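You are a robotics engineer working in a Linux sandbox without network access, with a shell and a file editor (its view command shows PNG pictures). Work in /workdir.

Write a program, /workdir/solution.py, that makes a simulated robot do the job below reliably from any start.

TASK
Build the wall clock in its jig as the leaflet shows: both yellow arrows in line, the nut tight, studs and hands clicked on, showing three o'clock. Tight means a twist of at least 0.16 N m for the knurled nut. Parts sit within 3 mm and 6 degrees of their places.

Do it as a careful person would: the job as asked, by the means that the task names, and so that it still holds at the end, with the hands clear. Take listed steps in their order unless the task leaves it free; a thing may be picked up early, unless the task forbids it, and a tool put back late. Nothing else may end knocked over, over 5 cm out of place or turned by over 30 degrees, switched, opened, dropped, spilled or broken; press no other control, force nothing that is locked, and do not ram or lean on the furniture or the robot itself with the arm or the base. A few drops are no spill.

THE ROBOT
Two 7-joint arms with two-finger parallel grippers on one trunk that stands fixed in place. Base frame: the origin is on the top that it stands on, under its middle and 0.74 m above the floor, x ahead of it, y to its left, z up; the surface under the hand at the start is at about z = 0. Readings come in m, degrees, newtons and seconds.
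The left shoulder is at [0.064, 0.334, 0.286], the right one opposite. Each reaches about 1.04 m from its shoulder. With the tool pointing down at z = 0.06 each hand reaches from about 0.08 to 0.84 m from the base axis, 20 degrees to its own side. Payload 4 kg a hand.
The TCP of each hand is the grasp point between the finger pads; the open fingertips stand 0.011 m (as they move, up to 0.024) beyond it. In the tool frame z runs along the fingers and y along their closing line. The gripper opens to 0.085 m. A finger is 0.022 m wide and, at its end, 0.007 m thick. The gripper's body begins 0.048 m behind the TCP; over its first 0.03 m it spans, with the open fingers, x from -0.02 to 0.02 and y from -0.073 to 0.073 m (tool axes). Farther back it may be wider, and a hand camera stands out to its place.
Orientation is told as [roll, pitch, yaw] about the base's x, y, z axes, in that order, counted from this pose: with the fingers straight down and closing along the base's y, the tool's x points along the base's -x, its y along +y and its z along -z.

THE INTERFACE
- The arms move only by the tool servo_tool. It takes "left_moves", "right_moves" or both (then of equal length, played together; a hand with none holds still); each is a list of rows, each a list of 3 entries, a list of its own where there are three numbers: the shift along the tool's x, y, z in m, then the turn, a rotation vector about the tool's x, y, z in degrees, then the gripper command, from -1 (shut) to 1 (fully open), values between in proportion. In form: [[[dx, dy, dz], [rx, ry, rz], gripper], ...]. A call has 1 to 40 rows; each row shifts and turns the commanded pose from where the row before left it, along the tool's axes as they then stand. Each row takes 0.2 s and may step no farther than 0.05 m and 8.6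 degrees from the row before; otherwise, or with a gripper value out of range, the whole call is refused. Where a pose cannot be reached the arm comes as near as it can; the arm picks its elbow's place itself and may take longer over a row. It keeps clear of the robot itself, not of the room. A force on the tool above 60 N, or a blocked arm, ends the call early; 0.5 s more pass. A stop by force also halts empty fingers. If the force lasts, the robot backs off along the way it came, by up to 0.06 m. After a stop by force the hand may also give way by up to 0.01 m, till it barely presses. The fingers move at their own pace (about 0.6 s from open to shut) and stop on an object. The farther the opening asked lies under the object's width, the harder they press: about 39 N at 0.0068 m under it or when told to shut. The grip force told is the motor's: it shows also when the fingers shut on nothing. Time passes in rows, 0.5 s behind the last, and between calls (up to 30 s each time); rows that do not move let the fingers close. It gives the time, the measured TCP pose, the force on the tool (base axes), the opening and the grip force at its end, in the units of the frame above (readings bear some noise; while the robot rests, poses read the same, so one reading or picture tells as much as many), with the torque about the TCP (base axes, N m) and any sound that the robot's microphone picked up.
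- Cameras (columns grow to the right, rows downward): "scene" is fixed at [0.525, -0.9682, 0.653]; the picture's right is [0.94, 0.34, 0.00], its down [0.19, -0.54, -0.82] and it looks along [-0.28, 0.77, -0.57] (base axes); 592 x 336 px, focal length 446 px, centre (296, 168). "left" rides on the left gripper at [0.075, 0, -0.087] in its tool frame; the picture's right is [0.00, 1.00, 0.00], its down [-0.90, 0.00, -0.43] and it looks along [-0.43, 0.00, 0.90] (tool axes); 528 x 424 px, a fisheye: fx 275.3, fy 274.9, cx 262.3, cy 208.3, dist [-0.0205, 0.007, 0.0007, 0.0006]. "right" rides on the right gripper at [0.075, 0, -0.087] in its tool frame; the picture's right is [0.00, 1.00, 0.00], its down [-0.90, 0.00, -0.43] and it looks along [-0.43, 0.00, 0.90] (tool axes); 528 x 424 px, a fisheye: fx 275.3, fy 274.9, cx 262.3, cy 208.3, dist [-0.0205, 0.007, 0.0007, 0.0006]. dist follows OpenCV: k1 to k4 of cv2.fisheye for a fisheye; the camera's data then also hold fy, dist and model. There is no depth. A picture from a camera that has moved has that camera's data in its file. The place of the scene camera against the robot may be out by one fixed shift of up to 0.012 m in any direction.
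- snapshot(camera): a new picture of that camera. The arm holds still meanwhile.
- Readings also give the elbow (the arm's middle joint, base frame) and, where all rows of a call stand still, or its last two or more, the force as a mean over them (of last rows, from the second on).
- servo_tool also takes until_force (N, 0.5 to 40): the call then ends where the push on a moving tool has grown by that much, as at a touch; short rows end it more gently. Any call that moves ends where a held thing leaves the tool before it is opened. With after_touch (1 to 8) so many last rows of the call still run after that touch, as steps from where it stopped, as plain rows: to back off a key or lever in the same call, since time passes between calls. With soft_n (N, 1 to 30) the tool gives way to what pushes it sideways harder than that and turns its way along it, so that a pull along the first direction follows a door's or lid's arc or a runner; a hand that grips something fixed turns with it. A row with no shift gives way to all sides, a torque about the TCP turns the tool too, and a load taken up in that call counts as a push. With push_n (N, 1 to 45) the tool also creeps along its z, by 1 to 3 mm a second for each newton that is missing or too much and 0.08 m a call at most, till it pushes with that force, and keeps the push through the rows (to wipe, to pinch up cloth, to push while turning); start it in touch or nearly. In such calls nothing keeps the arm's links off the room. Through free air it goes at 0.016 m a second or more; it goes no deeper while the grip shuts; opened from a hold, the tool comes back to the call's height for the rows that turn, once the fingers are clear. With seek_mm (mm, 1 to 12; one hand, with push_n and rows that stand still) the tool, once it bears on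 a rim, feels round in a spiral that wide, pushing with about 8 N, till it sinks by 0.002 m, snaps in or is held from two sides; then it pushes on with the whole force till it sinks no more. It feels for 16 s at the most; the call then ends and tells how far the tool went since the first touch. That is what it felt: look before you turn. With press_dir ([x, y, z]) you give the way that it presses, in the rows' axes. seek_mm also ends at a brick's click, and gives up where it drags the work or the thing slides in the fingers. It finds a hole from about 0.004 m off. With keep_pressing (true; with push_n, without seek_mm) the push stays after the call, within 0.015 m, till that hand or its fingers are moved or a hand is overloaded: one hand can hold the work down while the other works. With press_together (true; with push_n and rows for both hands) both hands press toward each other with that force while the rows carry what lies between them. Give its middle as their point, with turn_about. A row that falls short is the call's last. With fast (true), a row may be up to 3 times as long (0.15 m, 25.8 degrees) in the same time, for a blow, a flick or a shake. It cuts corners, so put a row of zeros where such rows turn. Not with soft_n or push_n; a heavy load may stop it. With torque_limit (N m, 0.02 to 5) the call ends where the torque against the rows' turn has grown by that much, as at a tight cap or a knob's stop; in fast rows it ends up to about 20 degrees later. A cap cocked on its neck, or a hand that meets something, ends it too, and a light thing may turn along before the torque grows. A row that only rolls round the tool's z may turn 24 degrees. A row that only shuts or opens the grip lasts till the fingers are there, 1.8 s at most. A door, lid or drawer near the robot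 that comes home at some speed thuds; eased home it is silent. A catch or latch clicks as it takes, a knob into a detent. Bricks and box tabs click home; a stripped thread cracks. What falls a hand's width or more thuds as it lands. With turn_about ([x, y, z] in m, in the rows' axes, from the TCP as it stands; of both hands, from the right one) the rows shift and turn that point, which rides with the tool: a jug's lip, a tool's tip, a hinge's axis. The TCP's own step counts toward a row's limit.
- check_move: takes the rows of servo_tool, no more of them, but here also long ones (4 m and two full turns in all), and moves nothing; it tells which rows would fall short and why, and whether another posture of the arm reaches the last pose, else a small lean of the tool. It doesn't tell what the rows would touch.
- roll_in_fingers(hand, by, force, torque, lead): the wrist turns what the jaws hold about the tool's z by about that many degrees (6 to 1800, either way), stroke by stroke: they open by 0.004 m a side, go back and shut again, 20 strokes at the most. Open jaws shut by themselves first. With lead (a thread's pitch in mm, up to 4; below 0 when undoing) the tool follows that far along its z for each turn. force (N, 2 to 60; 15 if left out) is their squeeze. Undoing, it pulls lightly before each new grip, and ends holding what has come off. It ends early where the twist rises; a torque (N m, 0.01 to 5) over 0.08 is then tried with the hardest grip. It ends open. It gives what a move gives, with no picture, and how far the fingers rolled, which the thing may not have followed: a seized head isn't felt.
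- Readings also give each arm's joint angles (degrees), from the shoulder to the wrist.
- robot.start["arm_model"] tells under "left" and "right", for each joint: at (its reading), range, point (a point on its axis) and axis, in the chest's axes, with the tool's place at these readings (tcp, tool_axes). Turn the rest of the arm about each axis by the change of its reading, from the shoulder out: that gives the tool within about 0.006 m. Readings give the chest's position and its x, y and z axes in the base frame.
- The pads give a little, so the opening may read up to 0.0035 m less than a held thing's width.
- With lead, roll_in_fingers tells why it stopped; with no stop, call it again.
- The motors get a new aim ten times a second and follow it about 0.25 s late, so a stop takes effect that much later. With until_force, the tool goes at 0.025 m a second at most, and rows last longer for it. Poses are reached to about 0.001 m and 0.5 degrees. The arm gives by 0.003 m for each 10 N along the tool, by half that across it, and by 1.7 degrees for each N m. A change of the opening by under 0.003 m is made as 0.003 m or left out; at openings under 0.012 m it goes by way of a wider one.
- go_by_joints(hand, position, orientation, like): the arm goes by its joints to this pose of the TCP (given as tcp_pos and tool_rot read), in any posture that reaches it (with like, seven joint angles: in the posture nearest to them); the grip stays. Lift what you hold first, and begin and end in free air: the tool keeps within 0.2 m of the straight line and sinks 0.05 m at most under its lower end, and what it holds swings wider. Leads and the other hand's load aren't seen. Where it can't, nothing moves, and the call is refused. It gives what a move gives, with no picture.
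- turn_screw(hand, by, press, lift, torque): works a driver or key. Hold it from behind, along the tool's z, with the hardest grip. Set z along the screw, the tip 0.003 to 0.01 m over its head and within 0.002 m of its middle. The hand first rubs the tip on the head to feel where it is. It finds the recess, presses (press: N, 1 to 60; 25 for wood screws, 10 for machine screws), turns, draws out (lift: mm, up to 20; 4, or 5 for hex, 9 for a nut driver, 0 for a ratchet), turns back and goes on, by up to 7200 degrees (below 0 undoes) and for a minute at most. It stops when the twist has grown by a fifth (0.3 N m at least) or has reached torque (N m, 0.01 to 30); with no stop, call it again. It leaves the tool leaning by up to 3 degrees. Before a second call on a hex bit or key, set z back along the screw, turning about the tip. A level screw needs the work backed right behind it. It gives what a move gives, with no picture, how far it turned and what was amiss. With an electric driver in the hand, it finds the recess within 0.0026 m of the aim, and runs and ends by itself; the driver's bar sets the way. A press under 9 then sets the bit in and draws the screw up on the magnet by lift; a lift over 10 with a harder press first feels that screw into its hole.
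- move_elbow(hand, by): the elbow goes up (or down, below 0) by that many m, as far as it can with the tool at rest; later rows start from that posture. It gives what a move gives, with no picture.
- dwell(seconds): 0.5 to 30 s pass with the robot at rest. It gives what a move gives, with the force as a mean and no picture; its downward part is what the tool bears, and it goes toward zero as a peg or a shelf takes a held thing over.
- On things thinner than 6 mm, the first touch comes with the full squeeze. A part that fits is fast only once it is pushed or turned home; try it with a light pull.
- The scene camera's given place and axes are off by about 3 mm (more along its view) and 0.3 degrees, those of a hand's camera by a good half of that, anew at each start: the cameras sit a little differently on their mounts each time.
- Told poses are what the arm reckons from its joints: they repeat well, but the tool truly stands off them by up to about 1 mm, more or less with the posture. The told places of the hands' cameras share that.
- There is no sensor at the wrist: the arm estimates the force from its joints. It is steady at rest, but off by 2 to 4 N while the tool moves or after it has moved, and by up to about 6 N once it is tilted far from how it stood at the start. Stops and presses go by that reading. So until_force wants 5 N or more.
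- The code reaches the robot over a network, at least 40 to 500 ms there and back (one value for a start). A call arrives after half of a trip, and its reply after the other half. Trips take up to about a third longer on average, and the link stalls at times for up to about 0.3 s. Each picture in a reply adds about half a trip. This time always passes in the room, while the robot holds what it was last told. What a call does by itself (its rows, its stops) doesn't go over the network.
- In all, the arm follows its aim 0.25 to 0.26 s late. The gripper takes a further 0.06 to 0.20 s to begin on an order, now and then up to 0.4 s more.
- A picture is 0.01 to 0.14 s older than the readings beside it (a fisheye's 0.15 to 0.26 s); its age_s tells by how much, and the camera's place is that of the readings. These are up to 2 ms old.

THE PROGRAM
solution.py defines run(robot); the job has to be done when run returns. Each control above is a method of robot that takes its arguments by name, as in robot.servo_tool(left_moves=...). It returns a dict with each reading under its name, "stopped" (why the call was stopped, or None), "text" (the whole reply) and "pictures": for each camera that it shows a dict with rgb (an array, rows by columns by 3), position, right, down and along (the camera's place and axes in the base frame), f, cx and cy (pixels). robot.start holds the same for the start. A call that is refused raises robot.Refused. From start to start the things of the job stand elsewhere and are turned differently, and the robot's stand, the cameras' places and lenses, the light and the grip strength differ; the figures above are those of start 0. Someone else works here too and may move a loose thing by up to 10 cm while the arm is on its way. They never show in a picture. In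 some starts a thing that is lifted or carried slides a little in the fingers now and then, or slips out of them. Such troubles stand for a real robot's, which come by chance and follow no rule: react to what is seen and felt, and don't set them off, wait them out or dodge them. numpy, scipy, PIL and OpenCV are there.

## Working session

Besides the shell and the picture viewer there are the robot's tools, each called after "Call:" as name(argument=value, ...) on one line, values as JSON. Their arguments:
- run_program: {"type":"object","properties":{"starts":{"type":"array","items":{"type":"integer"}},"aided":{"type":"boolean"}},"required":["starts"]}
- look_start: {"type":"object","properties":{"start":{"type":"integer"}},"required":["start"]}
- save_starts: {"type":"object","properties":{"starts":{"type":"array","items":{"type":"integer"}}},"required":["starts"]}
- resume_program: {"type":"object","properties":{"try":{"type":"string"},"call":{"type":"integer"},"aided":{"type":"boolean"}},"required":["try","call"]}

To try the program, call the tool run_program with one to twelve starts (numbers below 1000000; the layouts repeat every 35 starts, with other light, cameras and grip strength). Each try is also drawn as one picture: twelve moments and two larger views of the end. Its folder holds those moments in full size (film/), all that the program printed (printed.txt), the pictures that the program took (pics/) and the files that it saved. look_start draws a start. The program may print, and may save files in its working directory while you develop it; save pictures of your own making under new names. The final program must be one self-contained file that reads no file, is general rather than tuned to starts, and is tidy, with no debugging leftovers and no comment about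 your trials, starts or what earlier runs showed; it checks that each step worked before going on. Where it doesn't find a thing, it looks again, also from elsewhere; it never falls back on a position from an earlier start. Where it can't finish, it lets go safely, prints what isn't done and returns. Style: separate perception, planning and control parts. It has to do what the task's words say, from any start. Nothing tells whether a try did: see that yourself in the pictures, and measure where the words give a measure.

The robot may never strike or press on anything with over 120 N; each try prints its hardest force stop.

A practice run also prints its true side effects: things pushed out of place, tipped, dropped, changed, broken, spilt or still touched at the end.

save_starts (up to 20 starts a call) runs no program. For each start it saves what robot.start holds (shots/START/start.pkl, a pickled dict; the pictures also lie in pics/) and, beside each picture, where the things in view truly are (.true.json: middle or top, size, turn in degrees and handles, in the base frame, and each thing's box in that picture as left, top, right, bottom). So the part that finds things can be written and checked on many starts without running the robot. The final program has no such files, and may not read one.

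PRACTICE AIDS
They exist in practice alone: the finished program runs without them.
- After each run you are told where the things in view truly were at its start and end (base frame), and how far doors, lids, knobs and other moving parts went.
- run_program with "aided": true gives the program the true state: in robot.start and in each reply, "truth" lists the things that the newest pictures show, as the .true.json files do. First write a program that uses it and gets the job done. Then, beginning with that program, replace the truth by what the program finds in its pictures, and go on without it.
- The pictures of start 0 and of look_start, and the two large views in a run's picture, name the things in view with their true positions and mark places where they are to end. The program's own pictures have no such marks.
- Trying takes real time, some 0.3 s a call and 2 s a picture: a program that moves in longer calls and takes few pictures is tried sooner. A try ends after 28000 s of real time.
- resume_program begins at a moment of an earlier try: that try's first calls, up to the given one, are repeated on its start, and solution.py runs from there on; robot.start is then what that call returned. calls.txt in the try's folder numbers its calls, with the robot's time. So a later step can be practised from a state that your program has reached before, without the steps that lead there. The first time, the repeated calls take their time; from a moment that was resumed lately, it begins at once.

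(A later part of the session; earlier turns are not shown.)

```bash
cd /workdir; cat src/70_control.py src/80_crew.py src/82_search.py
```

```text
# ======================================================================================
# Control
# ======================================================================================

class Setback(Exception):
    """A step didn't work out and may be tried again."""


class Rig:
    """The link to the robot, with its newest readings."""

    def __init__(self, robot):
        self.robot, self.readings = robot, dict(robot.start)

    def call(self, control, **arguments):
        try:
            reply = getattr(self.robot, control)(**arguments)
        except self.robot.Refused as refusal:
            raise Setback(f"{control} was refused: {refusal}") from None
        self.readings.update(reply)
        return reply


class Arm:
    """One arm with its gripper and camera."""

    MAX_ROWS = 40
    TOUCH = 6.0

    def __init__(self, rig, hand):
        self.rig, self.hand = rig, hand
        self.chain = Chain(rig.readings, hand)
        self.grip = FULL_OPENING
        self.load = None
        picture = View(rig.readings["pictures"][hand])
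        self.mount = self.pose.inverse() @ picture.camera

    def _reading(self, name):
        return np.array(self.rig.readings[f"{self.hand}_{name}"], float)

    @property
    def pose(self):
        angles = Rotation.from_euler("xyz", self._reading("tool_rot"), degrees=True)
        return Pose(self._reading("tcp_pos"), angles.as_matrix() @ DOWN)

    @property
    def joints(self):
        return self._reading("joint angles")

    @property
    def opening(self):
        return float(self._reading("width"))

    def holds(self, width):
        """Whether the fingers press on something of about this width."""
        return self._reading("gripper_force") > 3.0 and abs(self.opening - width) < 4 * MM

    def look(self):
        """A picture, taken once the arm has come to rest."""
        self.rig.call("dwell", seconds=0.5)
        picture = self.rig.call("snapshot", camera=self.hand)["pictures"][self.hand]
        return View(picture, self.pose @ self.mount, self.pose, self.opening)

    def still(self, count=1):
        return [[[0.0] * 3, [0.0] * 3, float(np.clip(2 * self.grip / FULL_OPENING - 1, -1, 1))]] * count

    def rows(self, start, goal, count):
        """Rows for a straight move in so many equal steps."""
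        swing = turn_vector(start.R.T @ goal.R) / count
        return [[(start.toward(goal, i / count).R.T @ (goal.p - start.p) / count).tolist(), swing.tolist(),
                 self.still()[0][2]] for i in range(count)]

    def rows_through(self, goals, step):
        rows, here = [], self.pose
        for goal in goals:
            distance, angle = here.gap(goal)
            if distance > 0.05 * MM or angle > 0.05:
                rows += self.still(1 if rows else 0) + self.rows(here, goal, int(max(distance / step, angle / 8.0)) + 1)
                here = goal
        return rows

    def play(self, rows, **options):
        """Sends rows; tells why the arm was stopped, if it was."""
        for first in range(0, len(rows), self.MAX_ROWS):
            moves = {f"{self.hand}_moves": rows[first:first + self.MAX_ROWS]}
            stopped = self.rig.call("servo_tool", **moves, **options)["stopped"]
            if stopped:
                return stopped
        return None

    def glide(self, *goals, step=0.035):
        """Moves straight through free air."""
        stopped = self.play(self.rows_through(goals, step))
        if stopped or self.pose.gap(goals[-1])[0] > 5 * MM:
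            raise Setback(f"the {self.hand} arm didn't get through: {stopped or 'out of reach'}")

    def feel(self, goal, force=TOUCH, step=0.003):
        """Moves slowly toward a goal; tells whether the tool met something on the way."""
        return self.play(self.rows_through([goal], step), until_force=force) is not None

    def swing(self, joints):
        """Goes to a posture by the joints."""
        goal = self.chain.forward(joints)[0]
        angles = Rotation.from_matrix(goal.R @ DOWN).as_euler("xyz", degrees=True)
        stopped = self.rig.call("go_by_joints", hand=self.hand, position=goal.p.tolist(),
                                orientation=angles.tolist(), like=joints.tolist())["stopped"]
        if stopped:
            raise Setback(f"the {self.hand} arm didn't get through: {stopped}")

    def follow(self, legs):
        """Goes along a route of poses and postures."""
        for straight, group in itertools.groupby(legs, lambda leg: isinstance(leg, Pose)):
            if not straight:
                for joints in group:
                    self.swing(joints)
                continue
            goals = list(group)
            if any(self.pose.gap(goal)[0] > 2.5 * MM or self.pose.gap(goal)[1] > 1.5 for goal in goals):
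                self.glide(*goals)

    def set_grip(self, opening):
        self.grip = opening
        self.play(self.still())


# ======================================================================================
# Control: two arms in one scene
# ======================================================================================

class Crew:
    """Both arms: one works while the other is parked."""

    def __init__(self, rig, scene):
        self.rig, self.scene = rig, scene
        self.left, self.right = Arm(rig, "left"), Arm(rig, "right")
        self.active = min((self.left, self.right), key=lambda arm: abs(arm.pose.p[1]))
        self.parked = set()

    def other(self, arm):
        return self.left if arm is self.right else self.right

    def arms(self):
        return [self.active, self.other(self.active)]

    def mover(self, arm, other_joints=None, but=None):
        """An arm among all obstacles, the other arm included."""
        other = self.other(arm)
        other_joints = other.joints if other_joints is None else other_joints
        probes = hand_probes(arm.opening, 0.3)
        if arm.load is not None:
            probes = np.vstack([probes, arm.load.pose.apply(arm.load.kind.shape.vertices())])
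        return Mover(arm.chain, self.scene.bodies(but) + other.chain.bodies(other_joints), probes)

    def parking(self, arm):
        """A posture high up that takes an arm out of the other's way."""
        if arm in self.parked or self.scene.jig is None:
            return arm.joints
        mover = Mover(arm.chain, self.scene.room, hand_probes(FULL_OPENING, 10))
        postures = [arm.chain.tucked(base, arm.joints[6]) for base in (0, 20, 40)]
        return next(filter(mover.fits, postures), postures[-1])

    def planner(self, arm, **options):
        """An arm as it can move once the other is parked."""
        return self.mover(arm, self.parking(self.other(arm)), **options)

    def _travel(self, arm, posture, onward=(), exact=False):
        legs = self.mover(arm).route(arm.joints, posture, onward, exact)
        if legs is None:
            raise Setback(f"there is no free way for the {arm.hand} arm")
        self.parked.discard(arm)
        arm.follow(legs)

    def park(self, arm):
        if arm not in self.parked and self.scene.jig is not None:
            self._travel(arm, self.parking(arm), exact=True)
            self.parked.add(arm)

    def go(self, arm, posture, onward=(), alone=True):
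        """Takes an arm to a posture's pose, ready to go on through further poses."""
        if alone:
            self.park(self.other(arm))
        self.active = arm
        self._travel(arm, posture, onward)

    def toll(self, arm):
        """What it costs to change over to an arm."""
        return 0.0 if arm is self.active else 0.6

    def effort(self, arm, posture):
        return arm.chain.effort(arm.joints, posture) + self.toll(arm)

    def easiest(self, moves, arms=None, clearance=0.008, enough=5):
        """Of the first moves (lists of poses) that an arm can make: the easiest, as arm, posture and move."""
        options = []
        for arm in arms or self.arms():
            mover = self.planner(arm)
            free = (move for move in moves(arm) if all(mover.hand_fits(pose, clearance) for pose in move))
            posed = ((mover.posture_for(move[0], move[1:]), move) for move in free)
            possible = ((self.effort(arm, posture), arm, posture, move) for posture, move in posed
                        if posture is not None)
            options += itertools.islice(possible, enough)
            if options and min(option[0] for option in options) < 0.9:
                break
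        if not options:
            raise Setback("no arm gets there")
        return min(options, key=lambda option: option[0])[1:]

    def look_at(self, target, distances, baseline=0.0, arms=None, spin=0.0):
        """One picture of a place, or two from points a baseline apart."""
        screens = self.scene.screens()

        def in_sight(tool):
            eye = tool.apply(MOUNT.p)
            return not any(shape.hides(pose.local(eye), pose.local([target + Z * 0.004]))[0]
                           for shape, pose in screens if shape.distance(pose.local(target + Z * 0.004)) > 0)

        def moves(arm):
            for lean, distance, swing in itertools.product((0, 20, -15, 35), distances, (0, 45, -45, 90, -90, 135,
                                                                                         -135, 180)):
                tool = viewpoint(target, distance, tool_down(arm.pose.yaw + spin + swing, lean))
                stops = [tool.shifted(side * tool.R[:, 1] * baseline / 2) for side in ((-1, 1) if baseline else (0,))]
                if all(map(in_sight, stops)):
                    yield sorted(stops, key=lambda stop: np.linalg.norm(stop.p - arm.pose.p))

        arm, posture, stops = self.easiest(moves, arms)
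        self.go(arm, posture, stops[1:])
        views = [self.look(arm)]
        for stop in stops[1:]:
            arm.glide(stop)
            views.append(self.look(arm))
        return views

    def look(self, arm):
        """A picture from where an arm stands, in which both arms count as screens."""
        view = arm.look()
        view.screens += [link for each in self.arms() for link in each.chain.bodies(each.joints, 50)[:2]]
        return view

    def calibrate(self, arm):
        """Finds where the camera truly sits on the hand by turning it over the jig."""
        over = Pose(self.scene.jig.p + Z * 0.135, tool_down(heading(self.scene.jig.p - arm.chain.shoulder)))
        mover = self.planner(arm)
        spins = np.array([110.0, 0.0, -110.0]) * (1 if arm.joints[6] > 0 else -1)
        for posture in arm.chain.postures(over):
            postures = [np.r_[posture[:6], spin] for spin in spins]
            if all(map(mover.fits, postures)):
                break
        else:
            raise Setback(f"the {arm.hand} hand doesn't fit over the jig")
        self.park(self.other(arm))
        self.active = arm
        self._travel(arm, postures[0], exact=True)
        views = [arm.look()]
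        for posture in postures[1:]:
            arm.swing(posture)
            views.append(arm.look())
        arm.mount, jig = fit_mount(views, JIG, self.scene.jig)
        return jig


# ======================================================================================
# Control: looking about
# ======================================================================================

class Finder:
    """Takes the cameras to wherever the scene isn't known well enough."""

    OVERVIEWS = [(0.25, 0.0, 0.4), (0.3, 0.2, 0.4), (0.3, -0.2, 0.4), (0.4, 0.0, 0.42)]
    FROM_HIGH, FROM_NEAR = (0.34, 0.30, 0.38), (0.18, 0.21, 0.25)
    BENCH_RADIUS = 0.56

    def __init__(self, crew):
        self.crew, self.scene = crew, crew.scene
        self.unseen_fixtures = [(RACK, 0.012, 0.75), (TRAY, 0.008, 0.55)]
        self.spin = 0.0

    def find_jig(self):
        """Finds the jig and the leaflet from high up, and calibrates both cameras on the jig."""
        crew, scene = self.crew, self.scene
        for arm in crew.arms():
            if arm.pose.p[2] < 0.34:
                arm.glide(arm.pose.raised(0.36 - arm.pose.p[2]))
        for place in self.OVERVIEWS:
            try:
                arm, posture, _ = crew.easiest(lambda _: [[Pose(place, tool_down(side))] for side in (180, 150, 210)])
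                crew.go(arm, posture)
            except Setback:
                continue
            view = crew.look(arm)
            jig = find_fixture(view, JIG, POCKET_FLOOR * MM, TRUNK)
            leaflet = find_leaflet(view, jig.pose)
            if jig.score > 0.45 and leaflet.score > 0.6:
                scene.furnish(jig.pose, leaflet.pose)
                first, second = (crew.calibrate(arm) for arm in crew.arms())
                scene.furnish(first.toward(second, 0.5), leaflet.pose)
                return
        raise Setback("the jig and the leaflet aren't in sight")

    def take_inventory(self):
        """Finds the other fixtures and as many of the parts as show; the rest is searched for when its turn comes."""
        survey = Survey(self.scene, self.scene.jig.p, self.BENCH_RADIUS)
        while (self.unseen_fixtures or self.scene.missing(DISC_KIND)) and self._widen(survey):
            self._note_fixtures(survey.views[-1])
            self._note_disc(survey.views[-1])
        for kind in SMALL_KINDS:
            self._comb(kind, survey)
        return True

    def _widen(self, survey):
        """Adds a picture to a survey; tells whether there was anything left to see."""
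        while (aim := survey.next_aim()) is not None:
            try:
                survey.views += self.crew.look_at(aim, self.FROM_HIGH, spin=self.spin)
                return True
            except Setback:
                continue
        return False

    def _note_fixtures(self, view):
        for entry in list(self.unseen_fixtures):
            shape, level, least_score = entry
            fit = find_fixture(view, shape, level, self.scene.room[1:] + self.scene.supports())
            if fit.score > least_score:
                self.scene.fixtures.append((shape, fit.pose))
                self.unseen_fixtures.remove(entry)

    def _note_disc(self, view):
        if self.scene.missing(DISC_KIND):
            fit = find_disc(view, self.scene.room[1:])
            if fit.score > DISC_KIND.least_score:
                self._inspect_disc(fit.pose)

    def _inspect_disc(self, rough):
        scene = self.scene
        scene.loose = [part for part in scene.loose if part.kind is not DISC_KIND]
        fit = measure_disc(self._close_pictures(rough.p + Z * DISC_THICKNESS * MM, 0.07), rough, scene.room[1:])
        if fit.score > DISC_KIND.least_score:
            scene.loose.append(Part(DISC_KIND, fit.pose))
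            raised = fit.pose.p[2] > 0.03 and apart(fit.pose.p, scene.jig.p) > JIG_SHADOW
            if raised and all(shape is not PEDESTAL for shape, _ in scene.fixtures):
                scene.fixtures.append((PEDESTAL, Pose(fit.pose.p * [1.0, 1.0, 0.0])))

    def _close_pictures(self, place, farther=0.0):
        distances = np.add(self.FROM_NEAR, farther)
        try:
            return self.crew.look_at(place, distances, 0.12, spin=self.spin)
        except Setback:
            return self.crew.look_at(place, distances, 0.06, spin=self.spin)

    def inspect(self, place):
        """Brings what is known round a place up to date."""
        self.scene.take_stock(self._close_pictures(place), place, 0.05)

    def _comb(self, kind, survey, spared=0):
        """Inspects a survey's likely spots until no more than so many parts of a kind are missing."""
        misses = 0
        while self.scene.missing(kind) > spared and misses < 6:
            score, place = survey.best_sighting(kind)
            if score < 0.45 and self._widen(survey):
                continue
            if score < 0.25:
                return
            before = self.scene.missing(kind)
            survey.checked.append(place)
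            try:
                self.inspect(place)
            except Setback:
                pass
            misses += self.scene.missing(kind) >= before

    def _search(self, kind, place, spared):
        """Looks for a part round a place, then on the whole bench, then once more from other sides."""
        bench = self.scene.jig.p, self.BENCH_RADIUS
        for self.spin, area in ((0.0, (place, 0.2)), (0.0, bench), (120.0, bench)):
            survey = Survey(self.scene, *area)
            if kind is DISC_KIND:
                while self.scene.missing(kind) and self._widen(survey):
                    self._note_disc(survey.views[-1])
            else:
                self._comb(kind, survey, spared)
        self.spin = 0.0

    def refresh(self):
        """Measures the parts that may have moved, and searches for those that have gone."""
        for part in [part for part in self.scene.loose if not part.measured]:
            if part not in self.scene.loose:
                continue
            before = self.scene.missing(part.kind)
            if part.kind is DISC_KIND:
                self._inspect_disc(part.pose)
            else:
                self.inspect(part.middle)
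                self.scene.loose = [other for other in self.scene.loose if other is not part]
            self._search(part.kind, part.middle, before)

    def parts(self, kind):
        """The loose parts of a kind, freshly measured where need be; there is at least one."""
        self.refresh()
        if not self.scene.lying(kind):
            self._search(kind, self.scene.jig.p, self.scene.wanted(kind) - 1)
        if not self.scene.lying(kind):
            raise Setback(f"no {kind.name} is in sight")
        return self.scene.lying(kind)
```

```bash
cd /workdir; cat src/85_handling.py src/90_job.py
```

```text
# ======================================================================================
# Control: handling parts
# ======================================================================================

def heard_snap(reply):
    return "snap" in reply["text"] or "click" in reply["text"]


class Handler:
    """Takes a part with one hand, and sets it down or puts it into the clock."""

    PUSH = 20.0
    PECKS = [(0.0, 0.0), (1.0, 0.0), (-1.0, 0.0), (0.0, 1.0), (0.0, -1.0), (2.0, 0.0), (-2.0, 0.0)]
    PRESS_OPENINGS = {RUBBER_KIND: 0.014, STEEL_KIND: 0.014, HOUR_KIND: 0.007, MINUTE_KIND: 0.007}
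    NUT_TWIST = 0.25

    def __init__(self, crew):
        self.crew, self.scene, self.rig = crew, crew.scene, crew.rig
        self.planner = GraspPlanner(crew)

    def carry_out(self, transfer):
        """Takes a part and brings it to its goal. A grasp that fails isn't liked again."""
        self.planner.failed.append(transfer.part.pose @ transfer.grasp.tool)
        self._pick(transfer)
        (self._put_in if isinstance(transfer.goal, Seat) else self._set_down)(transfer.arm, transfer.goal)
        self.planner.failed.pop()

    def _pick(self, transfer):
        arm, part, grasp = transfer.arm, transfer.part, transfer.grasp
        arm.set_grip(grasp.opening)
        self.crew.go(arm, transfer.posture, [part.pose @ grasp.tool, (part.pose @ grasp.tool).raised(LIFT)])
        if not self.scene.confirm(part, self.crew.look(arm)):
            raise Setback(f"the {part.kind.name} isn't where it was")
        tool = part.pose @ grasp.tool
        part.measured = False
        pads = part.pose.apply(grasp.pad_corners())
        flat = part.kind in WASHER_KINDS and (pads[:, 2] - self.scene.ground(pads)).min() < 1.5 * MM
        arm.glide(backed(tool, 0.012))
        arm.feel(tool.raised(-3.5 * MM if flat else 0.0), 8.0)
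        if (tool.p - arm.pose.p) @ tool.axis > (3.5 if flat else 2.5) * MM:
            arm.glide(backed(tool, STAND_OFF))
            raise Setback(f"something is in the way at the {part.kind.name}")
        arm.set_grip(grasp.grip.clench)
        if not arm.holds(grasp.grip.width):
            self._let_go(arm, grasp)
            raise Setback(f"the fingers missed the {part.kind.name}")
        arm.load = Load(part.kind, grasp, arm.pose.inverse() @ part.pose)
        self.scene.loose.remove(part)
        arm.glide(arm.pose.raised(LIFT))

    def _let_go(self, arm, grasp):
        """Opens the fingers and draws the hand back."""
        arm.set_grip(grasp.opening)
        arm.load = None
        arm.glide(backed(arm.pose, 0.02), backed(arm.pose, 0.02).raised(0.025))

    def _bring(self, arm, goal):
        """Takes the load to above its goal; gives the tool's pose at the goal."""
        def useful(tool):
            return goal.tilt == TOPPLING or self.planner.can_go_on(Part(arm.load.kind, tool @ arm.load.pose))

        query = self.crew.planner(arm), goal, arm.load.grasp, arm.joints
        landing = isinstance(goal, Rest) and self.planner.landing(*query, useful) or self.planner.landing(*query)
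        if landing is None:
            raise Setback(f"the {arm.load.kind.name} can't be put down as it is held")
        _, posture, tool = landing
        self.crew.go(arm, posture, [tool])
        if not arm.holds(arm.load.grasp.grip.width):
            raise Setback(f"the {arm.load.kind.name} slipped out of the fingers")
        return tool

    def _set_down(self, arm, rest):
        tool, load = self._bring(arm, rest), arm.load
        arm.glide(tool.raised(0.007))
        arm.feel(tool.raised(-0.004), 5.0, MM)
        self.scene.loose.append(Part(load.kind, arm.pose @ load.pose, measured=False))
        self._let_go(arm, load.grasp)

    def _take_aim(self, arm, seat):
        """The tool's pose that puts the load on its seat, by a picture of both."""
        load, view = arm.load, self.crew.look(arm)
        fit = measure_load(view, load)
        if fit.score > 0.8 * load.kind.least_score:
            load.place(fit.pose)
        held = arm.pose @ load.pose
        if self.scene.built and not self.scene.refit_clock(view, [(load.kind.shape, held)]):
            raise Setback("the clock doesn't show in its jig")
        if not seat.suits(load.grasp):
            raise Setback(f"the {load.kind.name} has slid in the fingers")
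        target = Pose(seat.pose.p, shortest_turn(held.axis, Z) @ held.R) if load.kind.spins else seat.pose
        return target @ load.pose.inverse()

    def _put_in(self, arm, seat):
        """Puts the load on its seat and notes it as built in."""
        self._bring(arm, seat)
        drive = self._click_in if seat.clicks else self._lower
        for _ in range(3):
            tool = self._take_aim(arm, seat)
            arm.glide(tool.raised(seat.hover), tool.raised(seat.clearance))
            outcome = drive(arm, seat, tool)
            if outcome is not None:
                break
            arm.glide(tool.raised(seat.hover))
        else:
            raise Setback(f"the {seat.name} doesn't go onto its seat")
        grasp, arm.load = arm.load.grasp, None
        part = Part(seat.kind, arm.pose @ grasp.tool.inverse(), measured=False)
        self.scene.loose.append(part)
        if seat.kind is NUT_KIND:
            self._tighten(arm, seat, part)
        else:
            self._let_go(arm, grasp)
            self._check(arm, seat, part, outcome)

    def _lower(self, arm, seat, tool):
        """Lowers the load, trying beside a spot that blocks it. True once it is on, else None."""
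        goal = tool.raised(seat.drop(arm.load.grasp) if seat.kind in WASHER_KINDS else -4 * MM)
        for peck in self.PECKS:
            aside = arm.pose.R @ np.r_[peck, 0.0] * [MM, MM, 0.0]
            if any(peck):
                arm.glide(arm.pose.raised(0.002), tool.shifted(aside).raised(arm.pose.p[2] + 0.002 - tool.p[2]))
            arm.feel(goal.shifted(aside), step=(1 if seat.kind is NUT_KIND else 2) * MM)
            if not arm.holds(arm.load.grasp.grip.width):
                raise Setback(f"the {seat.name} slipped out of the fingers")
            if arm.pose.p[2] - tool.p[2] < seat.catch:
                return True
        return None

    def _click_in(self, arm, seat, tool):
        """Pushes the load home. Tells whether it clicked; None if it didn't find its way in."""
        down = (arm.pose.R.T @ -Z).tolist()
        clicked = False
        if seat.kind in HAND_KINDS:
            arm.feel(tool.raised(-0.008), self.PUSH, 2 * MM)
            clicked = heard_snap(self.rig.readings)
        for _ in range(2):
            if clicked or arm.pose.p[2] - tool.p[2] < 1.5 * MM:
                break
            arm.play(arm.still(2), push_n=self.PUSH, seek_mm=4 if seat.kind in STUD_KINDS else 3, press_dir=down)
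            clicked = heard_snap(self.rig.readings)
        return clicked if clicked or arm.pose.p[2] - tool.p[2] < seat.catch else None

    def _build_in(self, part, pose):
        self.scene.loose.remove(part)
        self.scene.built.append(Part(part.kind, pose))

    def _check(self, arm, seat, part, felt_home):
        """Notes a part as built in if touch and sight bear that out; presses it home if it stands proud."""
        if seat.clicks and felt_home:
            return self._build_in(part, seat.pose)
        view = self.crew.look(arm)
        if self.scene.built:
            self.scene.refit_clock(view, [part.body])
        fit = self.scene.find_on_seat(seat.kind, seat.pose, view)
        seen = fit.score > seat.kind.least_score
        if seat.kind is MOVEMENT_KIND and seen:
            self._build_in(part, fit.pose)
        elif seat.kind in WASHER_KINDS and not (seen and fit.pose.p[2] > seat.pose.p[2] + 2.5 * MM):
            self._build_in(part, seat.pose)
        elif seen:
            part.pose = fit.pose
            self.finish(seat, part)
        else:
            raise Setback(f"the {seat.name} doesn't show on its seat")

    def _hover_over(self, place, opening, arms=None):
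        """Takes a hand to above a place on the clock, fingers down; gives the arm."""
        def moves(arm):
            for side in (0, 45, -45, 90, -90, 135, -135, 180):
                tool = Pose(place + Z * fingertip(opening), tool_down(arm.pose.yaw + side))
                yield [tool.raised(0.04), tool.raised(0.015)]

        arm, posture, move = self.crew.easiest(moves, arms, clearance=0.0)
        arm.set_grip(opening)
        self.crew.go(arm, posture, move[1:])
        self.scene.refit_clock(self.crew.look(arm))
        return arm

    def finish(self, seat, part):
        """Brings home a part that already stands on its seat."""
        part.measured = False
        if seat.kind is NUT_KIND:
            arm = self._hover_over(part.pose.p, 0.035, [self.crew.right])
            self._straddle_nut(arm)
            return self._tighten(arm, seat, part)
        opening, top = self.PRESS_OPENINGS.get(seat.kind, 0.0), seat.kind.shape.high[2]
        arm = self._hover_over(part.pose.p + Z * top, opening)
        home = Pose(seat.pose.p + Z * (top + fingertip(opening)), tool_down(arm.pose.yaw))
        arm.glide(home.raised(0.03), home.raised(max(0.0, part.pose.p[2] - seat.pose.p[2]) + 0.008))
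        arm.feel(home.raised(-0.009), self.PUSH if seat.clicks else 10.0, 1.5 * MM)
        proud = arm.pose.p[2] - home.p[2]
        arm.glide(home.raised(0.04))
        if abs(proud) > 2.5 * MM:
            raise Setback(f"the {seat.name} doesn't go home under the fingertips")
        self._build_in(part, seat.pose)

    def _straddle_nut(self, arm):
        """Sets the open fingers on either side of the nut, just above the disc."""
        tip = self.scene.base.pose.p + Z * (DISC_THICKNESS + 1.8) * MM
        tool = Pose(tip + Z * fingertip(GRIPS[NUT_KIND][0].width), tool_down(arm.pose.yaw))
        arm.glide(tool.raised(max(0.0, arm.pose.p[2] - tool.p[2])), tool)

    def _tighten(self, arm, seat, part):
        """Runs the nut down its thread until the twist rises."""
        for _ in range(10):
            stopped = self.rig.call("roll_in_fingers", hand=arm.hand, by=360, force=15, torque=self.NUT_TWIST,
                                    lead=1.0)["stopped"] or ""
            arm.grip = arm.opening
            view = self.crew.look(arm)
            self.scene.refit_clock(view, [part.body])
            if "twist" in stopped:
                break
            self._straddle_nut(arm)
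        arm.glide(arm.pose.raised(0.04))
        fit = self.scene.find_on_seat(NUT_KIND, seat.pose, self.crew.look(arm))
        if "twist" not in stopped or fit.score < NUT_KIND.least_score or fit.pose.p[2] > seat.pose.p[2] + 2.5 * MM:
            raise Setback("the nut isn't down and tight")
        self._build_in(part, seat.pose)

    def recover(self):
        """Gets the hands clear after a setback, and sets down what they still hold."""
        for arm in self.crew.arms():
            if arm.load is not None and not arm.holds(arm.load.grasp.grip.width):
                fallen = arm.pose @ arm.load.pose
                level = self.scene.ground(fallen.p[None])[0] + 0.005
                self.scene.loose.append(Part(arm.load.kind, fallen.raised(level - fallen.p[2]), measured=False))
                arm.load = None
            if arm.pose.p[2] < 0.15:
                arm.play(arm.rows_through([arm.pose.raised(0.03)], 0.02))
            if arm.load is not None:
                held = Part(arm.load.kind, arm.pose @ arm.load.pose)
                rests = (rest for rest in ways_to_rest(self.scene, held) if rest.lean(arm.load.grasp.tool.R) is not None)
                self._set_down(arm, next(rests, Rest(self.scene, held, None)))


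class DiscCarrier:
    """Carries the disc between both hands, for it is wider than the fingers open."""

    def __init__(self, crew):
        self.crew, self.scene, self.rig = crew, crew.scene, crew.rig
        self.straddle = None

    def _play(self, paths, **options):
        """Moves both tools along their paths of poses, in step."""
        moves = {f"{arm.hand}_moves": [arm.rows(a, b, 1)[0] for a, b in zip(path, path[1:])]
                 for arm, path in zip(self.straddle.arms, paths)}
        return self.rig.call("servo_tool", **moves, **options)["stopped"]

    def _reach(self, disc, gap, rows, **options):
        """Sets the hands at a gap from the rim."""
        return self._play([[arm.pose.toward(tool, share) for share in np.linspace(0, 1, rows + 1)]
                           for arm, tool in zip(self.straddle.arms, self.straddle.tools(disc, gap))], **options)

    def _shift(self, start, goal, step, **options):
        """Moves the held disc from one pose to another; gives where it should now be."""
        leader = self.straddle.arms[0]
        distance, angle = start.gap(goal)
        way = [start.toward(goal, share) for share in np.linspace(0, 1, min(39, int(max(distance / step, angle / 3))) + 2)]
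        holds = [start.inverse() @ arm.pose for arm in self.straddle.arms]
        if self._play([[pose @ hold for pose in way] for hold in holds], **options) and not options:
            raise Setback("the disc met something on its way")
        return leader.pose @ holds[0].inverse()

    def _see(self, guess):
        """The disc's pose in the leader's picture, near a guess."""
        view = self.crew.look(self.straddle.arms[0])
        fit = fit_outline(DISC, guess, [view], (3, 3, 3), (2, 2, 2), reaches=(8, 6, 4, 3, 2, 1.5, 1.5))
        if fit.score < DISC_KIND.least_score or fit.pose.tilt > 6:
            raise Setback("the disc isn't where it should be")
        return fit.pose

    def _approach(self, disc):
        paths = zip(self.straddle.tools(disc.pose, Straddle.BESIDE), self.straddle.tools(disc.pose, Straddle.TIGHT))
        for arm, posture, onward in zip(self.straddle.arms, self.straddle.postures, paths):
            arm.set_grip(Straddle.OPENING)
            self.crew.go(arm, posture, onward, alone=arm is self.straddle.arms[0])
        fit = measure_disc([self.crew.look(self.straddle.arms[0])], disc.pose)
        if fit.score < DISC_KIND.least_score:
            raise Setback("the disc isn't where it was")
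        disc.pose = fit.pose

    def _let_go(self):
        """Parts the hands, raises them and parks one."""
        arms = self.straddle.arms
        outward = unit((arms[0].pose.p - arms[1].pose.p) * [1.0, 1.0, 0.0])
        for out, up, rows in ((0.013, 0.0, 6), (0.0, 0.06, 3), (0.02, 0.0, 1)):
            self._play([[arm.pose.shifted((sense * out * outward + up * Z) * share) for share in np.linspace(0, 1, rows + 1)]
                        for arm, sense in zip(arms, (1, -1))])

    def carry(self, disc, seat):
        """Takes the disc over the shaft and down onto the jig's pegs; notes it as built in if it sits right."""
        self.straddle, goal = plan_straddle(self.crew, disc, seat.pose)
        if self.straddle is None:
            raise Setback("the two hands can't get at the disc")
        leader = self.straddle.arms[0]
        self.scene.refit_clock(self.crew.look_at(goal.p, Finder.FROM_NEAR, arms=[leader])[0], [disc.body])
        goal = Pose(seat.pose.p, goal.R)
        disc.measured = False
        try:
            self._approach(disc)
            self._reach(disc.pose.raised(0.022), Straddle.BESIDE, 3)
            if self._reach(disc.pose, Straddle.BESIDE, 8, until_force=8.0):
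                raise Setback("something is in the way beside the disc")
            self._reach(disc.pose, Straddle.TIGHT, 10)
            disc.pose = self._see(disc.pose)
            high = goal.raised(Straddle.CARRY - goal.p[2])
            for stop, step in ((disc.pose.raised(high.p[2] - disc.pose.p[2]), 0.008), (high, 0.012),
                               (goal.raised(0.022), 0.006)):
                disc.pose = self._shift(disc.pose, stop, step)
                disc.pose = self._see(disc.pose)
            disc.pose = self._shift(disc.pose, goal.raised(-0.004), 0.002, until_force=6.0)
        finally:
            if apart(leader.pose.p, self.straddle.arms[1].pose.p) < 2 * (Straddle.TOUCH + 0.015):
                self._let_go()
        disc.pose = self._see(disc.pose)
        if abs(disc.pose.p[2] - seat.pose.p[2]) > 2 * MM or disc.pose.gap(seat.pose)[1] > 3.0:
            raise Setback("the disc doesn't sit right yet")
        self.scene.loose.remove(disc)
        self.scene.built.append(Part(DISC_KIND, Pose.level([*disc.pose.p[:2], DISC_LEVEL * MM], disc.pose.yaw)))


# ======================================================================================
# The job
# ======================================================================================

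class Job:
    """The leaflet's steps, each one tried until it has been seen or felt to work."""

    MOST_MOVES = 14

    def __init__(self, robot):
        self.scene = Scene()
        self.crew = Crew(Rig(robot), self.scene)
        self.finder, self.handler = Finder(self.crew), Handler(self.crew)
        self.planner = self.handler.planner
        self.todo = leaflet_steps(self.scene)

    def _persist(self, move, *arguments):
        """Repeats a move until it tells that its step is done, getting clear after each setback."""
        troubled = False
        for _ in range(self.MOST_MOVES):
            try:
                if troubled:
                    self.handler.recover()
                    troubled = False
                if move(*arguments):
                    return
            except Setback as setback:
                print(f"Setback: {setback}.")
                troubled = True
        raise Setback("too many tries")

    def _set_aside(self, parts):
        """Moves one of some parts to a free spot, if possible one that gets nearer to upright by that."""
        errands = [(part, rest) for part in parts for rest in ways_to_rest(self.scene, part)]
        transfer = self.planner.transfer(sorted(errands, key=lambda errand: errand[1].tilt is None))
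        if transfer is not None:
            self.handler.carry_out(transfer)
        return transfer is not None

    def _clear_jig(self):
        """Takes one stray part from where the disc would cover it; tells whether none is left."""
        self.finder.refresh()
        return not self._set_aside([part for part in self.scene.loose if part.kind not in (MOVEMENT_KIND, DISC_KIND)
                                    and apart(part.middle, self.scene.jig.p) < JIG_SHADOW])

    def _install(self, seat):
        """Makes one move toward filling a seat; tells whether it is filled."""
        parts = self.finder.parts(seat.kind)
        if seat.kind is DISC_KIND:
            DiscCarrier(self.crew).carry(parts[0], seat)
            return True
        for part in filter(seat.bears, parts):
            self.handler.finish(seat, part)
            return True
        errands = [(part, seat) for part in parts]
        transfer = seat.kind is NUT_KIND and self.planner.transfer(errands, [self.crew.right])
        transfer = transfer or self.planner.transfer(errands)
        if transfer is not None:
            self.handler.carry_out(transfer)
            return True
        neighbours = [part for part in self.scene.loose
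                      if part.kind is not DISC_KIND and 0 < apart(part.middle, parts[0].middle) < 0.07]
        if not self._set_aside(parts) and not self._set_aside(neighbours):
            parts[0].measured = False
            raise Setback(f"no hand gets at the {seat.kind.name}")
        return False

    def prepare(self):
        self.finder.find_jig()
        self._persist(self.finder.take_inventory)
        self._persist(self._clear_jig)

    def build(self):
        while self.todo:
            self._persist(self._install, self.todo[0])
            self.todo.pop(0)

    def withdraw(self):
        """Sets down what the hands hold and takes them clear of the work."""
        for step in (self.handler.recover, *(functools.partial(self.crew.park, arm) for arm in self.crew.arms())):
            try:
                step()
            except Setback as setback:
                print(f"Setback: {setback}.")


def run(robot):
    job = Job(robot)
    try:
        job.prepare()
        job.build()
    except Setback as setback:
        print(f"Giving up: {setback}.")
    job.withdraw()
    print("Not done: " + ", ".join(seat.name for seat in job.todo) if job.todo else "The clock is built.")
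```

```bash
cd /workdir; cat src/30_camera.py src/40_finding.py
```

```text
# ======================================================================================
# Perception: cameras and outline fitting
# ======================================================================================

class View:
    """One picture with the camera that took it (camera axes: right, down, along)."""

    def __init__(self, picture, camera=None, tool=None, opening=None):
        axes = np.array([picture["right"], picture["down"], picture["along"]], float)
        self.camera = camera or Pose(picture["position"], orthonormal(axes.T))
        self.tool, self.opening = tool, opening
        self.focal = np.array([picture["f"], picture.get("fy", picture["f"])], float)
        self.centre = np.array([picture["cx"], picture["cy"]], float) - 0.5
        self.fisheye = np.array(picture["dist"], float) if picture.get("model") == "fisheye" else None
        self.rgb = cv2.GaussianBlur(np.asarray(picture["rgb"], np.float32) / 255.0, (0, 0), 0.6)
        self.size = np.array(self.rgb.shape[1::-1])
        self.screens = [] if tool is None else [(hand_outline(opening), tool)]

    def _stretch(self, angle):
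        return 1.0 + np.polyval(np.r_[self.fisheye[::-1], 0.0], angle * angle)

    def project(self, points):
        q = self.camera.local(points)
        if self.fisheye is None:
            return q[..., :2] / np.maximum(q[..., 2:], 1e-6) * self.focal + self.centre
        off_axis = np.hypot(q[..., 0], q[..., 1]) + 1e-12
        angle = np.arctan2(off_axis, q[..., 2])
        return q[..., :2] * (angle * self._stretch(angle) / off_axis)[..., None] * self.focal + self.centre

    def ray(self, pixels):
        m = (np.asarray(pixels, float) - self.centre) / self.focal
        if self.fisheye is None:
            return unit(np.concatenate([m, np.ones_like(m[..., :1])], -1)) @ self.camera.R.T
        angle = bent = np.hypot(m[..., 0], m[..., 1]) + 1e-12
        for _ in range(4):
            angle = bent / self._stretch(angle)
        q = np.concatenate([m * (np.sin(angle) / bent)[..., None], np.cos(angle)[..., None]], -1)
        return q @ self.camera.R.T

    def at_height(self, pixels, height):
        ray = self.ray(pixels)
        return self.camera.p + ray * ((height - self.camera.p[2]) / np.minimum(ray[..., 2], -1e-3))[..., None]

    def pixel_size(self, point):
        """Metres that one pixel covers at a point."""
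        return float(np.linalg.norm(point - self.camera.p) / self.focal[0])

    def frames(self, pixels, border=4):
        inside = ((pixels > border) & (pixels < self.size - 1 - border)).all(-1)
        if self.fisheye is not None:
            inside &= np.linalg.norm((pixels - self.centre) / self.focal, axis=-1) < FISHEYE_FIELD
        return inside

    def shows(self, points, screens=()):
        """Which points lie in the picture and behind neither the own hand nor a screen."""
        seen = self.frames(self.project(points))
        for shape, pose in [*self.screens, *screens]:
            seen &= ~shape.hides(pose.local(self.camera.p), pose.local(points))
        return seen

    def sample(self, pixels, image=None):
        spots = np.asarray(pixels, np.float32)
        image = self.rgb if image is None else image
        flat = spots.reshape(-1, 2)
        grid = np.resize(flat, ((len(flat) + 999) // 1000, 1000, 2))
        values = cv2.remap(image, grid, None, cv2.INTER_LINEAR, borderMode=cv2.BORDER_REPLICATE)
        return values.reshape(-1, *image.shape[2:])[:len(flat)].reshape(spots.shape[:-1] + image.shape[2:])


class Edges:
    """A shape's outline at a pose, matched against the colour steps of one picture."""

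    def __init__(self, view, shape, pose, reach, screens=(), tint=None):
        points, tangents = shape.outline(pose, view.camera.p)
        seen = view.shows(points, screens) if len(points) else np.zeros(0, bool)
        self.view, self.points, tangents = view, points[seen], tangents[seen]
        if not seen.any():
            self.offsets = self.strength = np.zeros(0)
            self.gradient = np.zeros((0, 3))
            return
        self.pixels = view.project(self.points)
        motion = np.stack([view.project(self.points + axis * 1e-5) - self.pixels for axis in (X, Y, Z)], -1) / 1e-5
        along = unit(np.einsum("ijk,ik->ij", motion, tangents))
        self.normals = along[:, ::-1] * [-1.0, 1.0]
        self.gradient = np.einsum("ijk,ij->ik", motion, self.normals)
        self._search(along, reach, tint)

    def _search(self, along, reach, tint):
        steps = np.arange(-reach - 1.5, reach + 1.51, 0.5)
        spots = self.pixels[:, None] + steps[:, None] * self.normals[:, None]
        profile = sum(self.view.sample(spots + side * along[:, None]) for side in (-0.7, 0.7)) / 2
        mean = profile.mean(1, keepdims=True)
        step = (profile[:, :-4] - profile[:, 4:]) / (np.linalg.norm(mean, axis=-1, keepdims=True) + 0.12)
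        shade = (step * unit(mean)).sum(-1)
        hue = np.linalg.norm(step - shade[..., None] * unit(mean), axis=-1)
        strength = np.hypot(shade, 3.0 * hue)
        if tint is not None:
            tinge = tint(np.log(profile + 0.05))
            strength *= np.clip((tinge[:, :-4] - tinge[:, 4:]) / (0.15 * strength + 1e-6), 0.0, 1.0)
        before, here, after = strength[:, :-2], strength[:, 1:-1], strength[:, 2:]
        places = steps[3:-3]
        level = np.linalg.norm(profile[:, 1:-5] + profile[:, 5:-1], axis=-1) / 2 + 0.12
        merit = here / level * np.exp(-(places / reach) ** 2) * ((here >= before) & (here > after))
        pick = np.arange(len(merit)), merit.argmax(1)
        bend = np.minimum(before[pick] - 2 * here[pick] + after[pick], -1e-9)
        self.offsets = places[pick[1]] + 0.25 * np.clip((before[pick] - after[pick]) / bend, -1, 1)
        self.strength = here[pick] * (merit[pick] > 0)

    def weights(self, tolerance):
        return np.minimum(self.strength / CLEAR_EDGE, 1.0) ** 2 / (1.0 + (self.offsets / tolerance) ** 2) ** 2

    def rows(self, centre):
        """How the offsets change with a shift of the shape and a turn about the centre."""
        return np.c_[self.gradient, np.cross(self.points - centre, self.gradient)]

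    def agreement(self):
        """For each point, how well a clear edge lies on it (0 to 1)."""
        return np.minimum(self.strength / CLEAR_EDGE, 1.0) * np.exp(-0.5 * (self.offsets / 0.7) ** 2)


class Fit:
    """A fitted pose, the share of its outline that the pictures bear out, and the length seen (mm)."""

    def __init__(self, pose, score, length=0.0):
        self.pose, self.score, self.length = pose, score, length


def fit_outline(shape, guess, views, shift=(5, 5, 0.5), swing=(0.1, 0.1, 10), axes=None,
                reaches=(5, 3, 2, 1.5, 1.5), screens=(), tint=None):
    """Moves a shape from a guess until its outline lies on the pictures' edges.

    shift (mm) and swing (degrees) tell how far the guess may be off along and about the axes.
    """
    axes = np.eye(3) if axes is None else axes
    prior = np.zeros((6, 6))
    prior[:3, :3] = axes @ np.diag((np.array(shift, float) * MM) ** -2) @ axes.T
    prior[3:, 3:] = axes @ np.diag(np.radians(swing) ** -2) @ axes.T
    pose = guess
    for reach in reaches:
        drift = np.r_[pose.p - guess.p, np.radians(turn_vector(pose.R @ guess.R.T))]
        normal, pull = prior.copy(), -prior @ drift
        for view in views:
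            edges = Edges(view, shape, pose, reach, screens, tint)
            rows, weights = edges.rows(pose.p), edges.weights(0.6 * reach)
            normal += rows.T @ (rows * weights[:, None])
            pull += rows.T @ (weights * edges.offsets)
        pose = pose.nudged(np.linalg.solve(normal, pull))
    agreement = np.concatenate([Edges(view, shape, pose, 1.5, screens, tint).agreement() for view in views])
    return Fit(pose, float(agreement.mean()) if len(agreement) else 0.0, len(agreement) * shape.spacing)


def fit_mount(views, shape, pose):
    """The camera's true place on the hand, from pictures of a fixture at several turns of the wrist."""
    mount = views[0].tool.inverse() @ views[0].camera
    spread = np.r_[[2 * MM] * 3, np.radians([0.2] * 3), 0.02, 0.02, 0.01 * MM, 1e-5, 1e-5, 0.1]
    drift = np.zeros(12)
    for reach in (6, 4, 3, 2, 1.5, 1.5, 1.5):
        normal = np.diag(spread ** -2)
        pull = -normal @ drift
        for view in views:
            edges = Edges(view, shape, pose, reach)
            rows = np.c_[-edges.rows(view.camera.p) @ np.kron(np.eye(2), view.tool.R), edges.rows(pose.p)]
            weights = edges.weights(0.6 * reach) * 0.3
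            normal += rows.T @ (rows * weights[:, None])
            pull += rows.T @ (weights * edges.offsets)
        move = np.linalg.solve(normal, pull)
        drift += move
        mount, pose = mount.nudged(move[:6]), pose.nudged(move[6:])
        for view in views:
            view.camera = view.tool @ mount
    return mount, pose


# ======================================================================================
# Perception: finding things
# ======================================================================================

COMPASS = np.array([direction(angle) for angle in range(0, 360, 45)])


def edge_field(colour, finish, blur):
    """Edges beside a hue as complex numbers of size 0 to 1: up the tint, or with doubled angle for any step."""
    rise_y, rise_x = np.gradient(finish.tint(colour) if finish.tint else colour, axis=(0, 1))
    field = rise_x + 1j * rise_y
    if not finish.tint:
        field = (field ** 2).sum(-1)
        field /= np.sqrt(np.abs(field)) + 1e-9
    size = np.abs(field).astype(np.float32)
    field /= np.sqrt(size ** 2 + (0.7 * cv2.dilate(size, np.ones((7, 7), np.uint8))) ** 2 + 0.04 ** 2) / 1.22
    if finish.hue:
        field *= cv2.dilate(cv2.blur(finish.hue(colour).astype(np.float32), (2, 2)), np.ones((5, 5), np.uint8))
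    return cv2.GaussianBlur(np.dstack([field.real, field.imag]).astype(np.float32), (0, 0), blur)


def edge_template(inward, finish):
    """What the edge field holds on an outline with these inward normals."""
    angles = np.arctan2(inward[:, 1], inward[:, 0]) * (1 if finish.tint else 2)
    return np.c_[np.cos(angles), np.sin(angles)]


def correlate(field, offsets, template, low, high):
    """For the cells from low to high: how well an edge field bears out an outline at these offsets from them."""
    cells = np.round(offsets).astype(int)
    first, last = cells.min(0), cells.max(0)
    kernel = np.zeros((*(last - first + 1)[::-1], 2), np.float32)
    np.add.at(kernel, tuple((cells - first).T[::-1]), template / len(cells))
    shift = np.c_[np.eye(2), -(low + first)]
    window = cv2.warpAffine(field, shift, tuple(map(int, high - low + last - first + 1)), flags=cv2.INTER_NEAREST)
    return cv2.matchTemplate(window, kernel, cv2.TM_CCORR)


class Plan:
    """A picture redrawn as if seen from straight above a level plane."""

    def __init__(self, view, centre, span, screens=()):
        self.view = view
        self.cell = float(np.clip(view.pixel_size(centre) * 1.1, 1 * MM, 2 * MM))
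        ticks = np.arange(-span, span, self.cell)
        self.points = np.stack(np.meshgrid(centre[0] + ticks, centre[1] + ticks, centre[2:]), -1)[:, :, 0]
        coarse = self.points[::4, ::4]
        shown = view.shows(coarse.reshape(-1, 3), screens).reshape(coarse.shape[:2]).astype(np.uint8)
        shown = cv2.resize(shown, self.points.shape[1::-1], interpolation=cv2.INTER_NEAREST)
        self.shown = cv2.erode(shown, np.ones((5, 5), np.uint8))
        self.colour = np.log(view.sample(view.project(self.points)) + 0.05)

    def matches(self, shape, middle, rotations, finish=PLAIN, count=1):
        """The best places for a shape's outline from above, with the shape's given point on the plane."""
        field = edge_field(self.colour, finish, 0.8) * self.shown[..., None]
        best, which = np.full(self.shown.shape, -1.0), np.zeros(self.shown.shape, int)
        for number, rotation in enumerate(rotations):
            points, tangents = shape.outline(Pose(-rotation @ middle, rotation), Z * 50.0)
            keep = (np.abs(tangents[:, 2]) < 0.9) & (np.abs(points[:, 2]) < 0.012)
            score = correlate(field, points[keep, :2] / self.cell, edge_template(np.cross(Z, tangents[keep]), finish),
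                              np.zeros(2), np.array(best.shape[::-1]) - 1)
            which[score > best] = number
            best = np.maximum(best, score)
        peaks = np.argwhere((best == cv2.dilate(best, np.ones((9, 9), np.uint8))) & (best > 0.1))
        peaks = sorted(map(tuple, peaks), key=lambda cell: -best[cell])[:count]
        return [Fit(Pose(self.points[cell] - rotations[which[cell]] @ middle, rotations[which[cell]]),
                    float(best[cell])) for cell in peaks]


def find_fixture(view, shape, level, screens):
    """The best place for a jig, tray or rack in a picture from high up; level is the height of its top."""
    plan = Plan(view, view.at_height(view.centre - [0, 40], level), 0.42, screens)
    fits = [fit_outline(shape, match.pose, [view], (5, 5, 0.1), (0.1, 0.1, 4), screens=screens)
            for match in plan.matches(shape, Z * level, yaws(5), count=4)]
    return max((fit for fit in fits if view.shows(fit.pose.apply(shape.points), screens).mean() > 0.8),
               key=lambda fit: fit.score, default=Fit(Pose(), 0.0))


def find_leaflet(view, jig):
    """The best place for the white sheet that leans back behind the jig."""
    guesses = [jig @ Pose([ahead, aside, 0.0], turn(Y, LEAFLET_LEAN))
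               for ahead in np.arange(0.14, 0.32, 0.02) for aside in np.arange(-0.12, 0.13, 0.03)]
    fits = [fit_outline(LEAFLET, guess, [view], (15, 20, 0.1), (0.1, 0.1, 3), jig.R, (10, 6, 3, 2), tint=whiteness)
            for guess in guesses]
    return max(fits, key=lambda fit: fit.score * fit.length)


def measure_disc(views, rough, screens=()):
    """The disc near a rough pose, turned to its yellow arrow; the score is nil if no arrow shows."""
    depth = 6 if len(views) > 1 else 0.1
    pose = fit_outline(DISC, rough, views, (8, 8, depth), (0.1, 0.1, 0.1), reaches=(10, 6, 3), screens=screens).pose
    angles = np.arange(0.0, 360.0, 2.0)
    ring = pose.apply([(ARROW_RING * direction(angle) + DISC_THICKNESS * Z) * MM for angle in angles])
    yellow = np.zeros(len(angles))
    for view in views:
        colour = np.log(view.sample(view.project(ring)) + 0.05)
        tinge = colour[:, :2].min(1) - colour[:, 2]
        yellow = np.maximum(yellow, (tinge - max(0.0, np.median(tinge))) * view.shows(ring, screens))
    yellow = sum(np.roll(yellow, step) for step in range(-2, 3)) / 5
    if yellow.max() < 0.22:
        return Fit(pose, 0.0)
    pose = pose @ Pose.level(np.zeros(3), angles[yellow.argmax()])
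    return fit_outline(DISC, pose, views, (3, 3, depth), (0.1, 0.1, 3), screens=screens)


def find_disc(view, screens):
    """The best place for the disc, on its pedestal or on the table, in a picture from high up."""
    top = Z * DISC_THICKNESS * MM
    plans = [Plan(view, view.at_height(view.centre - [0, 40], level + top[2]), 0.42, screens)
             for level in (PEDESTAL.high[2], 0.0)]
    fits = [measure_disc([view], match.pose, screens)
            for plan in plans for match in plan.matches(DISC, top, [np.eye(3)], count=2)]
    return max(fits, key=lambda fit: fit.score, default=Fit(Pose(), 0.0))


def yaws(step, rotation=np.eye(3)):
    return [turn(Z, yaw) @ rotation for yaw in np.arange(0.0, 360.0, step)]


def usual_rests(kind):
    """The ways in which a part most often lies."""
    if kind.two_sided:
        return [np.eye(3)]
    if kind.spins:
        return [np.eye(3), *yaws(30, turn(Y, 90)), *(yaws(45, turn(Y, 45)) if kind is GOLD_KIND else [])]
    return yaws(6) + ([] if kind is MOVEMENT_KIND else yaws(6, turn(X, 90)))


def all_rests(kind, seen):
    """The ways in which a part may lie whose outline from above looks as with the given rotation."""
    if kind.spins:
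        tilts = np.arange(0, 91 if kind.two_sided else 181, 15)
        return [rotation for tilt in tilts
                for rotation in yaws(360.0 / max(1, round(20 * np.sin(np.radians(tilt)))), turn(Y, tilt))]
    if kind is MOVEMENT_KIND:
        return [turn(Z, yaw) @ seen for yaw in (-4, 0, 4, 86, 90, 94, 176, 180, 184, 266, 270, 274)]
    return [turn(Z, heading(seen[:, 0]) + back + yaw) @ turn(Y, pitch) @ turn(X, roll)
            for back in (0, 180) for yaw in (-8, -4, 0, 4, 8) for pitch in (-40, -25, -12, 0, 12, 25, 40)
            for roll in (0, 45, -45, 90, -90, 180)]


def is_level(rotation):
    """Whether a part stands, lies on its side or is upside down, rather than leaning."""
    return np.abs(rotation[2]).max() > 0.9999 or abs(rotation[2, 2]) < 0.01


class CloseLook:
    """Pictures of one place from close by, in which parts are recognised and measured."""

    def __init__(self, views, supports):
        self.views, self.supports = views, supports
        self.field = functools.lru_cache(maxsize=None)(
            lambda view, finish, blur: edge_field(np.log(view.rgb + 0.05), finish, blur))

    @staticmethod
    def _outline(view, kind, pose):
        """Points on a part's outline, their pixels, and the inward normals there."""
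        points, tangents = kind.shape.outline(pose, view.camera.p)
        pixels = view.project(points)
        return points, pixels, unit(view.project(points + tangents * 1e-5) - pixels)[:, ::-1] * [1.0, -1.0]

    def judge(self, kind, pose):
        """How well the pictures bear out a part at a pose (up to 1), and the length of its outline in sight."""
        agreement, hue, sides, total = [], [], [], 0
        for view in self.views:
            points, pixels, inward = self._outline(view, kind, pose)
            shown = view.shows(points + unit(view.camera.p - points) * 2 * MM, self.supports)
            total, pixels, inward = total + len(points), pixels[shown], inward[shown]
            if not shown.any():
                return Fit(pose, 0.0)
            edges = view.sample(pixels, self.field(view, kind.finish, 0.6))
            agreement.append((edges * edge_template(inward, kind.finish)).sum(1))
            hue.append(kind.finish.hue(np.log(view.sample(pixels + 2.2 * inward) + 0.05)) if kind.finish.hue else [1])
            sides.append(inward)
        agreement, sides = np.concatenate(agreement), np.vstack(sides)
        facing = np.maximum(0.0, sides @ COMPASS[:, :2].T) ** 2
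        weakest_sides = np.sort(agreement @ facing / (facing.sum(0) + 1.0))[:3]
        score = (agreement.mean() + weakest_sides.mean()) / 2 * ramp(np.concatenate(hue).mean(), 0.2, 0.6)
        return Fit(pose, max(0.0, float(score * ramp(len(agreement) / total, 0.3, 0.55))),
                   len(agreement) * kind.shape.spacing / len(self.views))

    def _candidates(self, kind, spot, rotations):
        """Rough poses, the best first, for a part whose middle lies near the first line of sight to a spot."""
        sight = shortest_turn(Z, self.views[0].camera.p - spot)
        across = np.arange(-1.0, 1.01, 0.125) * max(0.008, 0.3 * kind.radius)
        places = spot + np.stack(np.meshgrid(across, across, np.arange(-16, 17) * MM), -1).reshape(-1, 3) @ sight.T
        scores = np.zeros((len(rotations), len(places)), np.float32)
        for view in self.views:
            field, centre = self.field(view, kind.finish, 1.0), view.project(spot)
            cells = np.round(np.clip(view.project(places), centre - 60, centre + 60)).astype(int)
            low, high = cells.min(0), cells.max(0)
            for row, rotation in zip(scores, rotations):
                _, pixels, inward = self._outline(view, kind, Pose(spot - rotation @ kind.middle, rotation))
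                match = correlate(field, pixels - centre, edge_template(inward, kind.finish), low, high)
                row += match[tuple((cells - low).T[::-1])] * len(pixels) ** 0.4
        return [Pose(places[scores[i].argmax()] - rotations[i] @ kind.middle, rotations[i])
                for i in np.argsort(-scores.max(1))]

    def refine(self, kind, pose):
        tip = 0.1 if is_level(pose.R) else 8.0
        return fit_outline(kind.shape, pose, self.views, (2, 2, 3), (tip, tip, 12), reaches=(3, 2.5, 2, 1.5, 1.5),
                           screens=self.supports, tint=kind.finish.tint).pose

    def merit(self, kind, fit):
        """How much of the pictures a fit explains; less if the part would hover, topple or stand on its head."""
        feet = fit.pose.apply(kind.feet)
        for shape, pose in self.supports:
            feet = feet[~shape.in_hole(pose.local(feet))]
        if not len(feet):
            return 0.0
        gaps = np.min([feet[:, 2]] + [shape.distance(pose.local(feet)) for shape, pose in self.supports], 0)
        contacts = feet[gaps < max(gaps.min(), 0.0) + 1.5 * MM] - fit.pose.apply(kind.shape.points.mean(0))
        overhang = (contacts @ COMPASS.T).min(0).max()
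        return (fit.score ** 3 * fit.length * (0.45 + 0.55 * np.exp(-(gaps.min() / (3 * MM)) ** 2))
                * (1.0 - 0.4 * ramp(overhang, 1 * MM, 3 * MM)) * (1.0 if is_level(fit.pose.R) else 0.92)
                * (0.8 if fit.pose.tilt > 125 and not kind.two_sided else 1.0))

    def recognise(self, kind, rough):
        """The pose of a part that best explains the pictures near a rough one."""
        poses = self._candidates(kind, rough.apply(kind.middle), all_rests(kind, rough.R))
        if self.judge(kind, poses[0]).score < 0.5 * kind.least_score:
            return Fit(rough, 0.0)
        chosen = []
        for group in ([pose for pose in poses if is_level(pose.R)], [pose for pose in poses if not is_level(pose.R)]):
            distinct = []
            for pose in group:
                if len(distinct) < 4 and all(kind.turn_between(pose, other) > 25 for other in distinct):
                    distinct.append(pose)
            chosen += distinct
        return max((self.judge(kind, self.refine(kind, pose)) for pose in chosen), key=lambda fit: self.merit(kind, fit))
```

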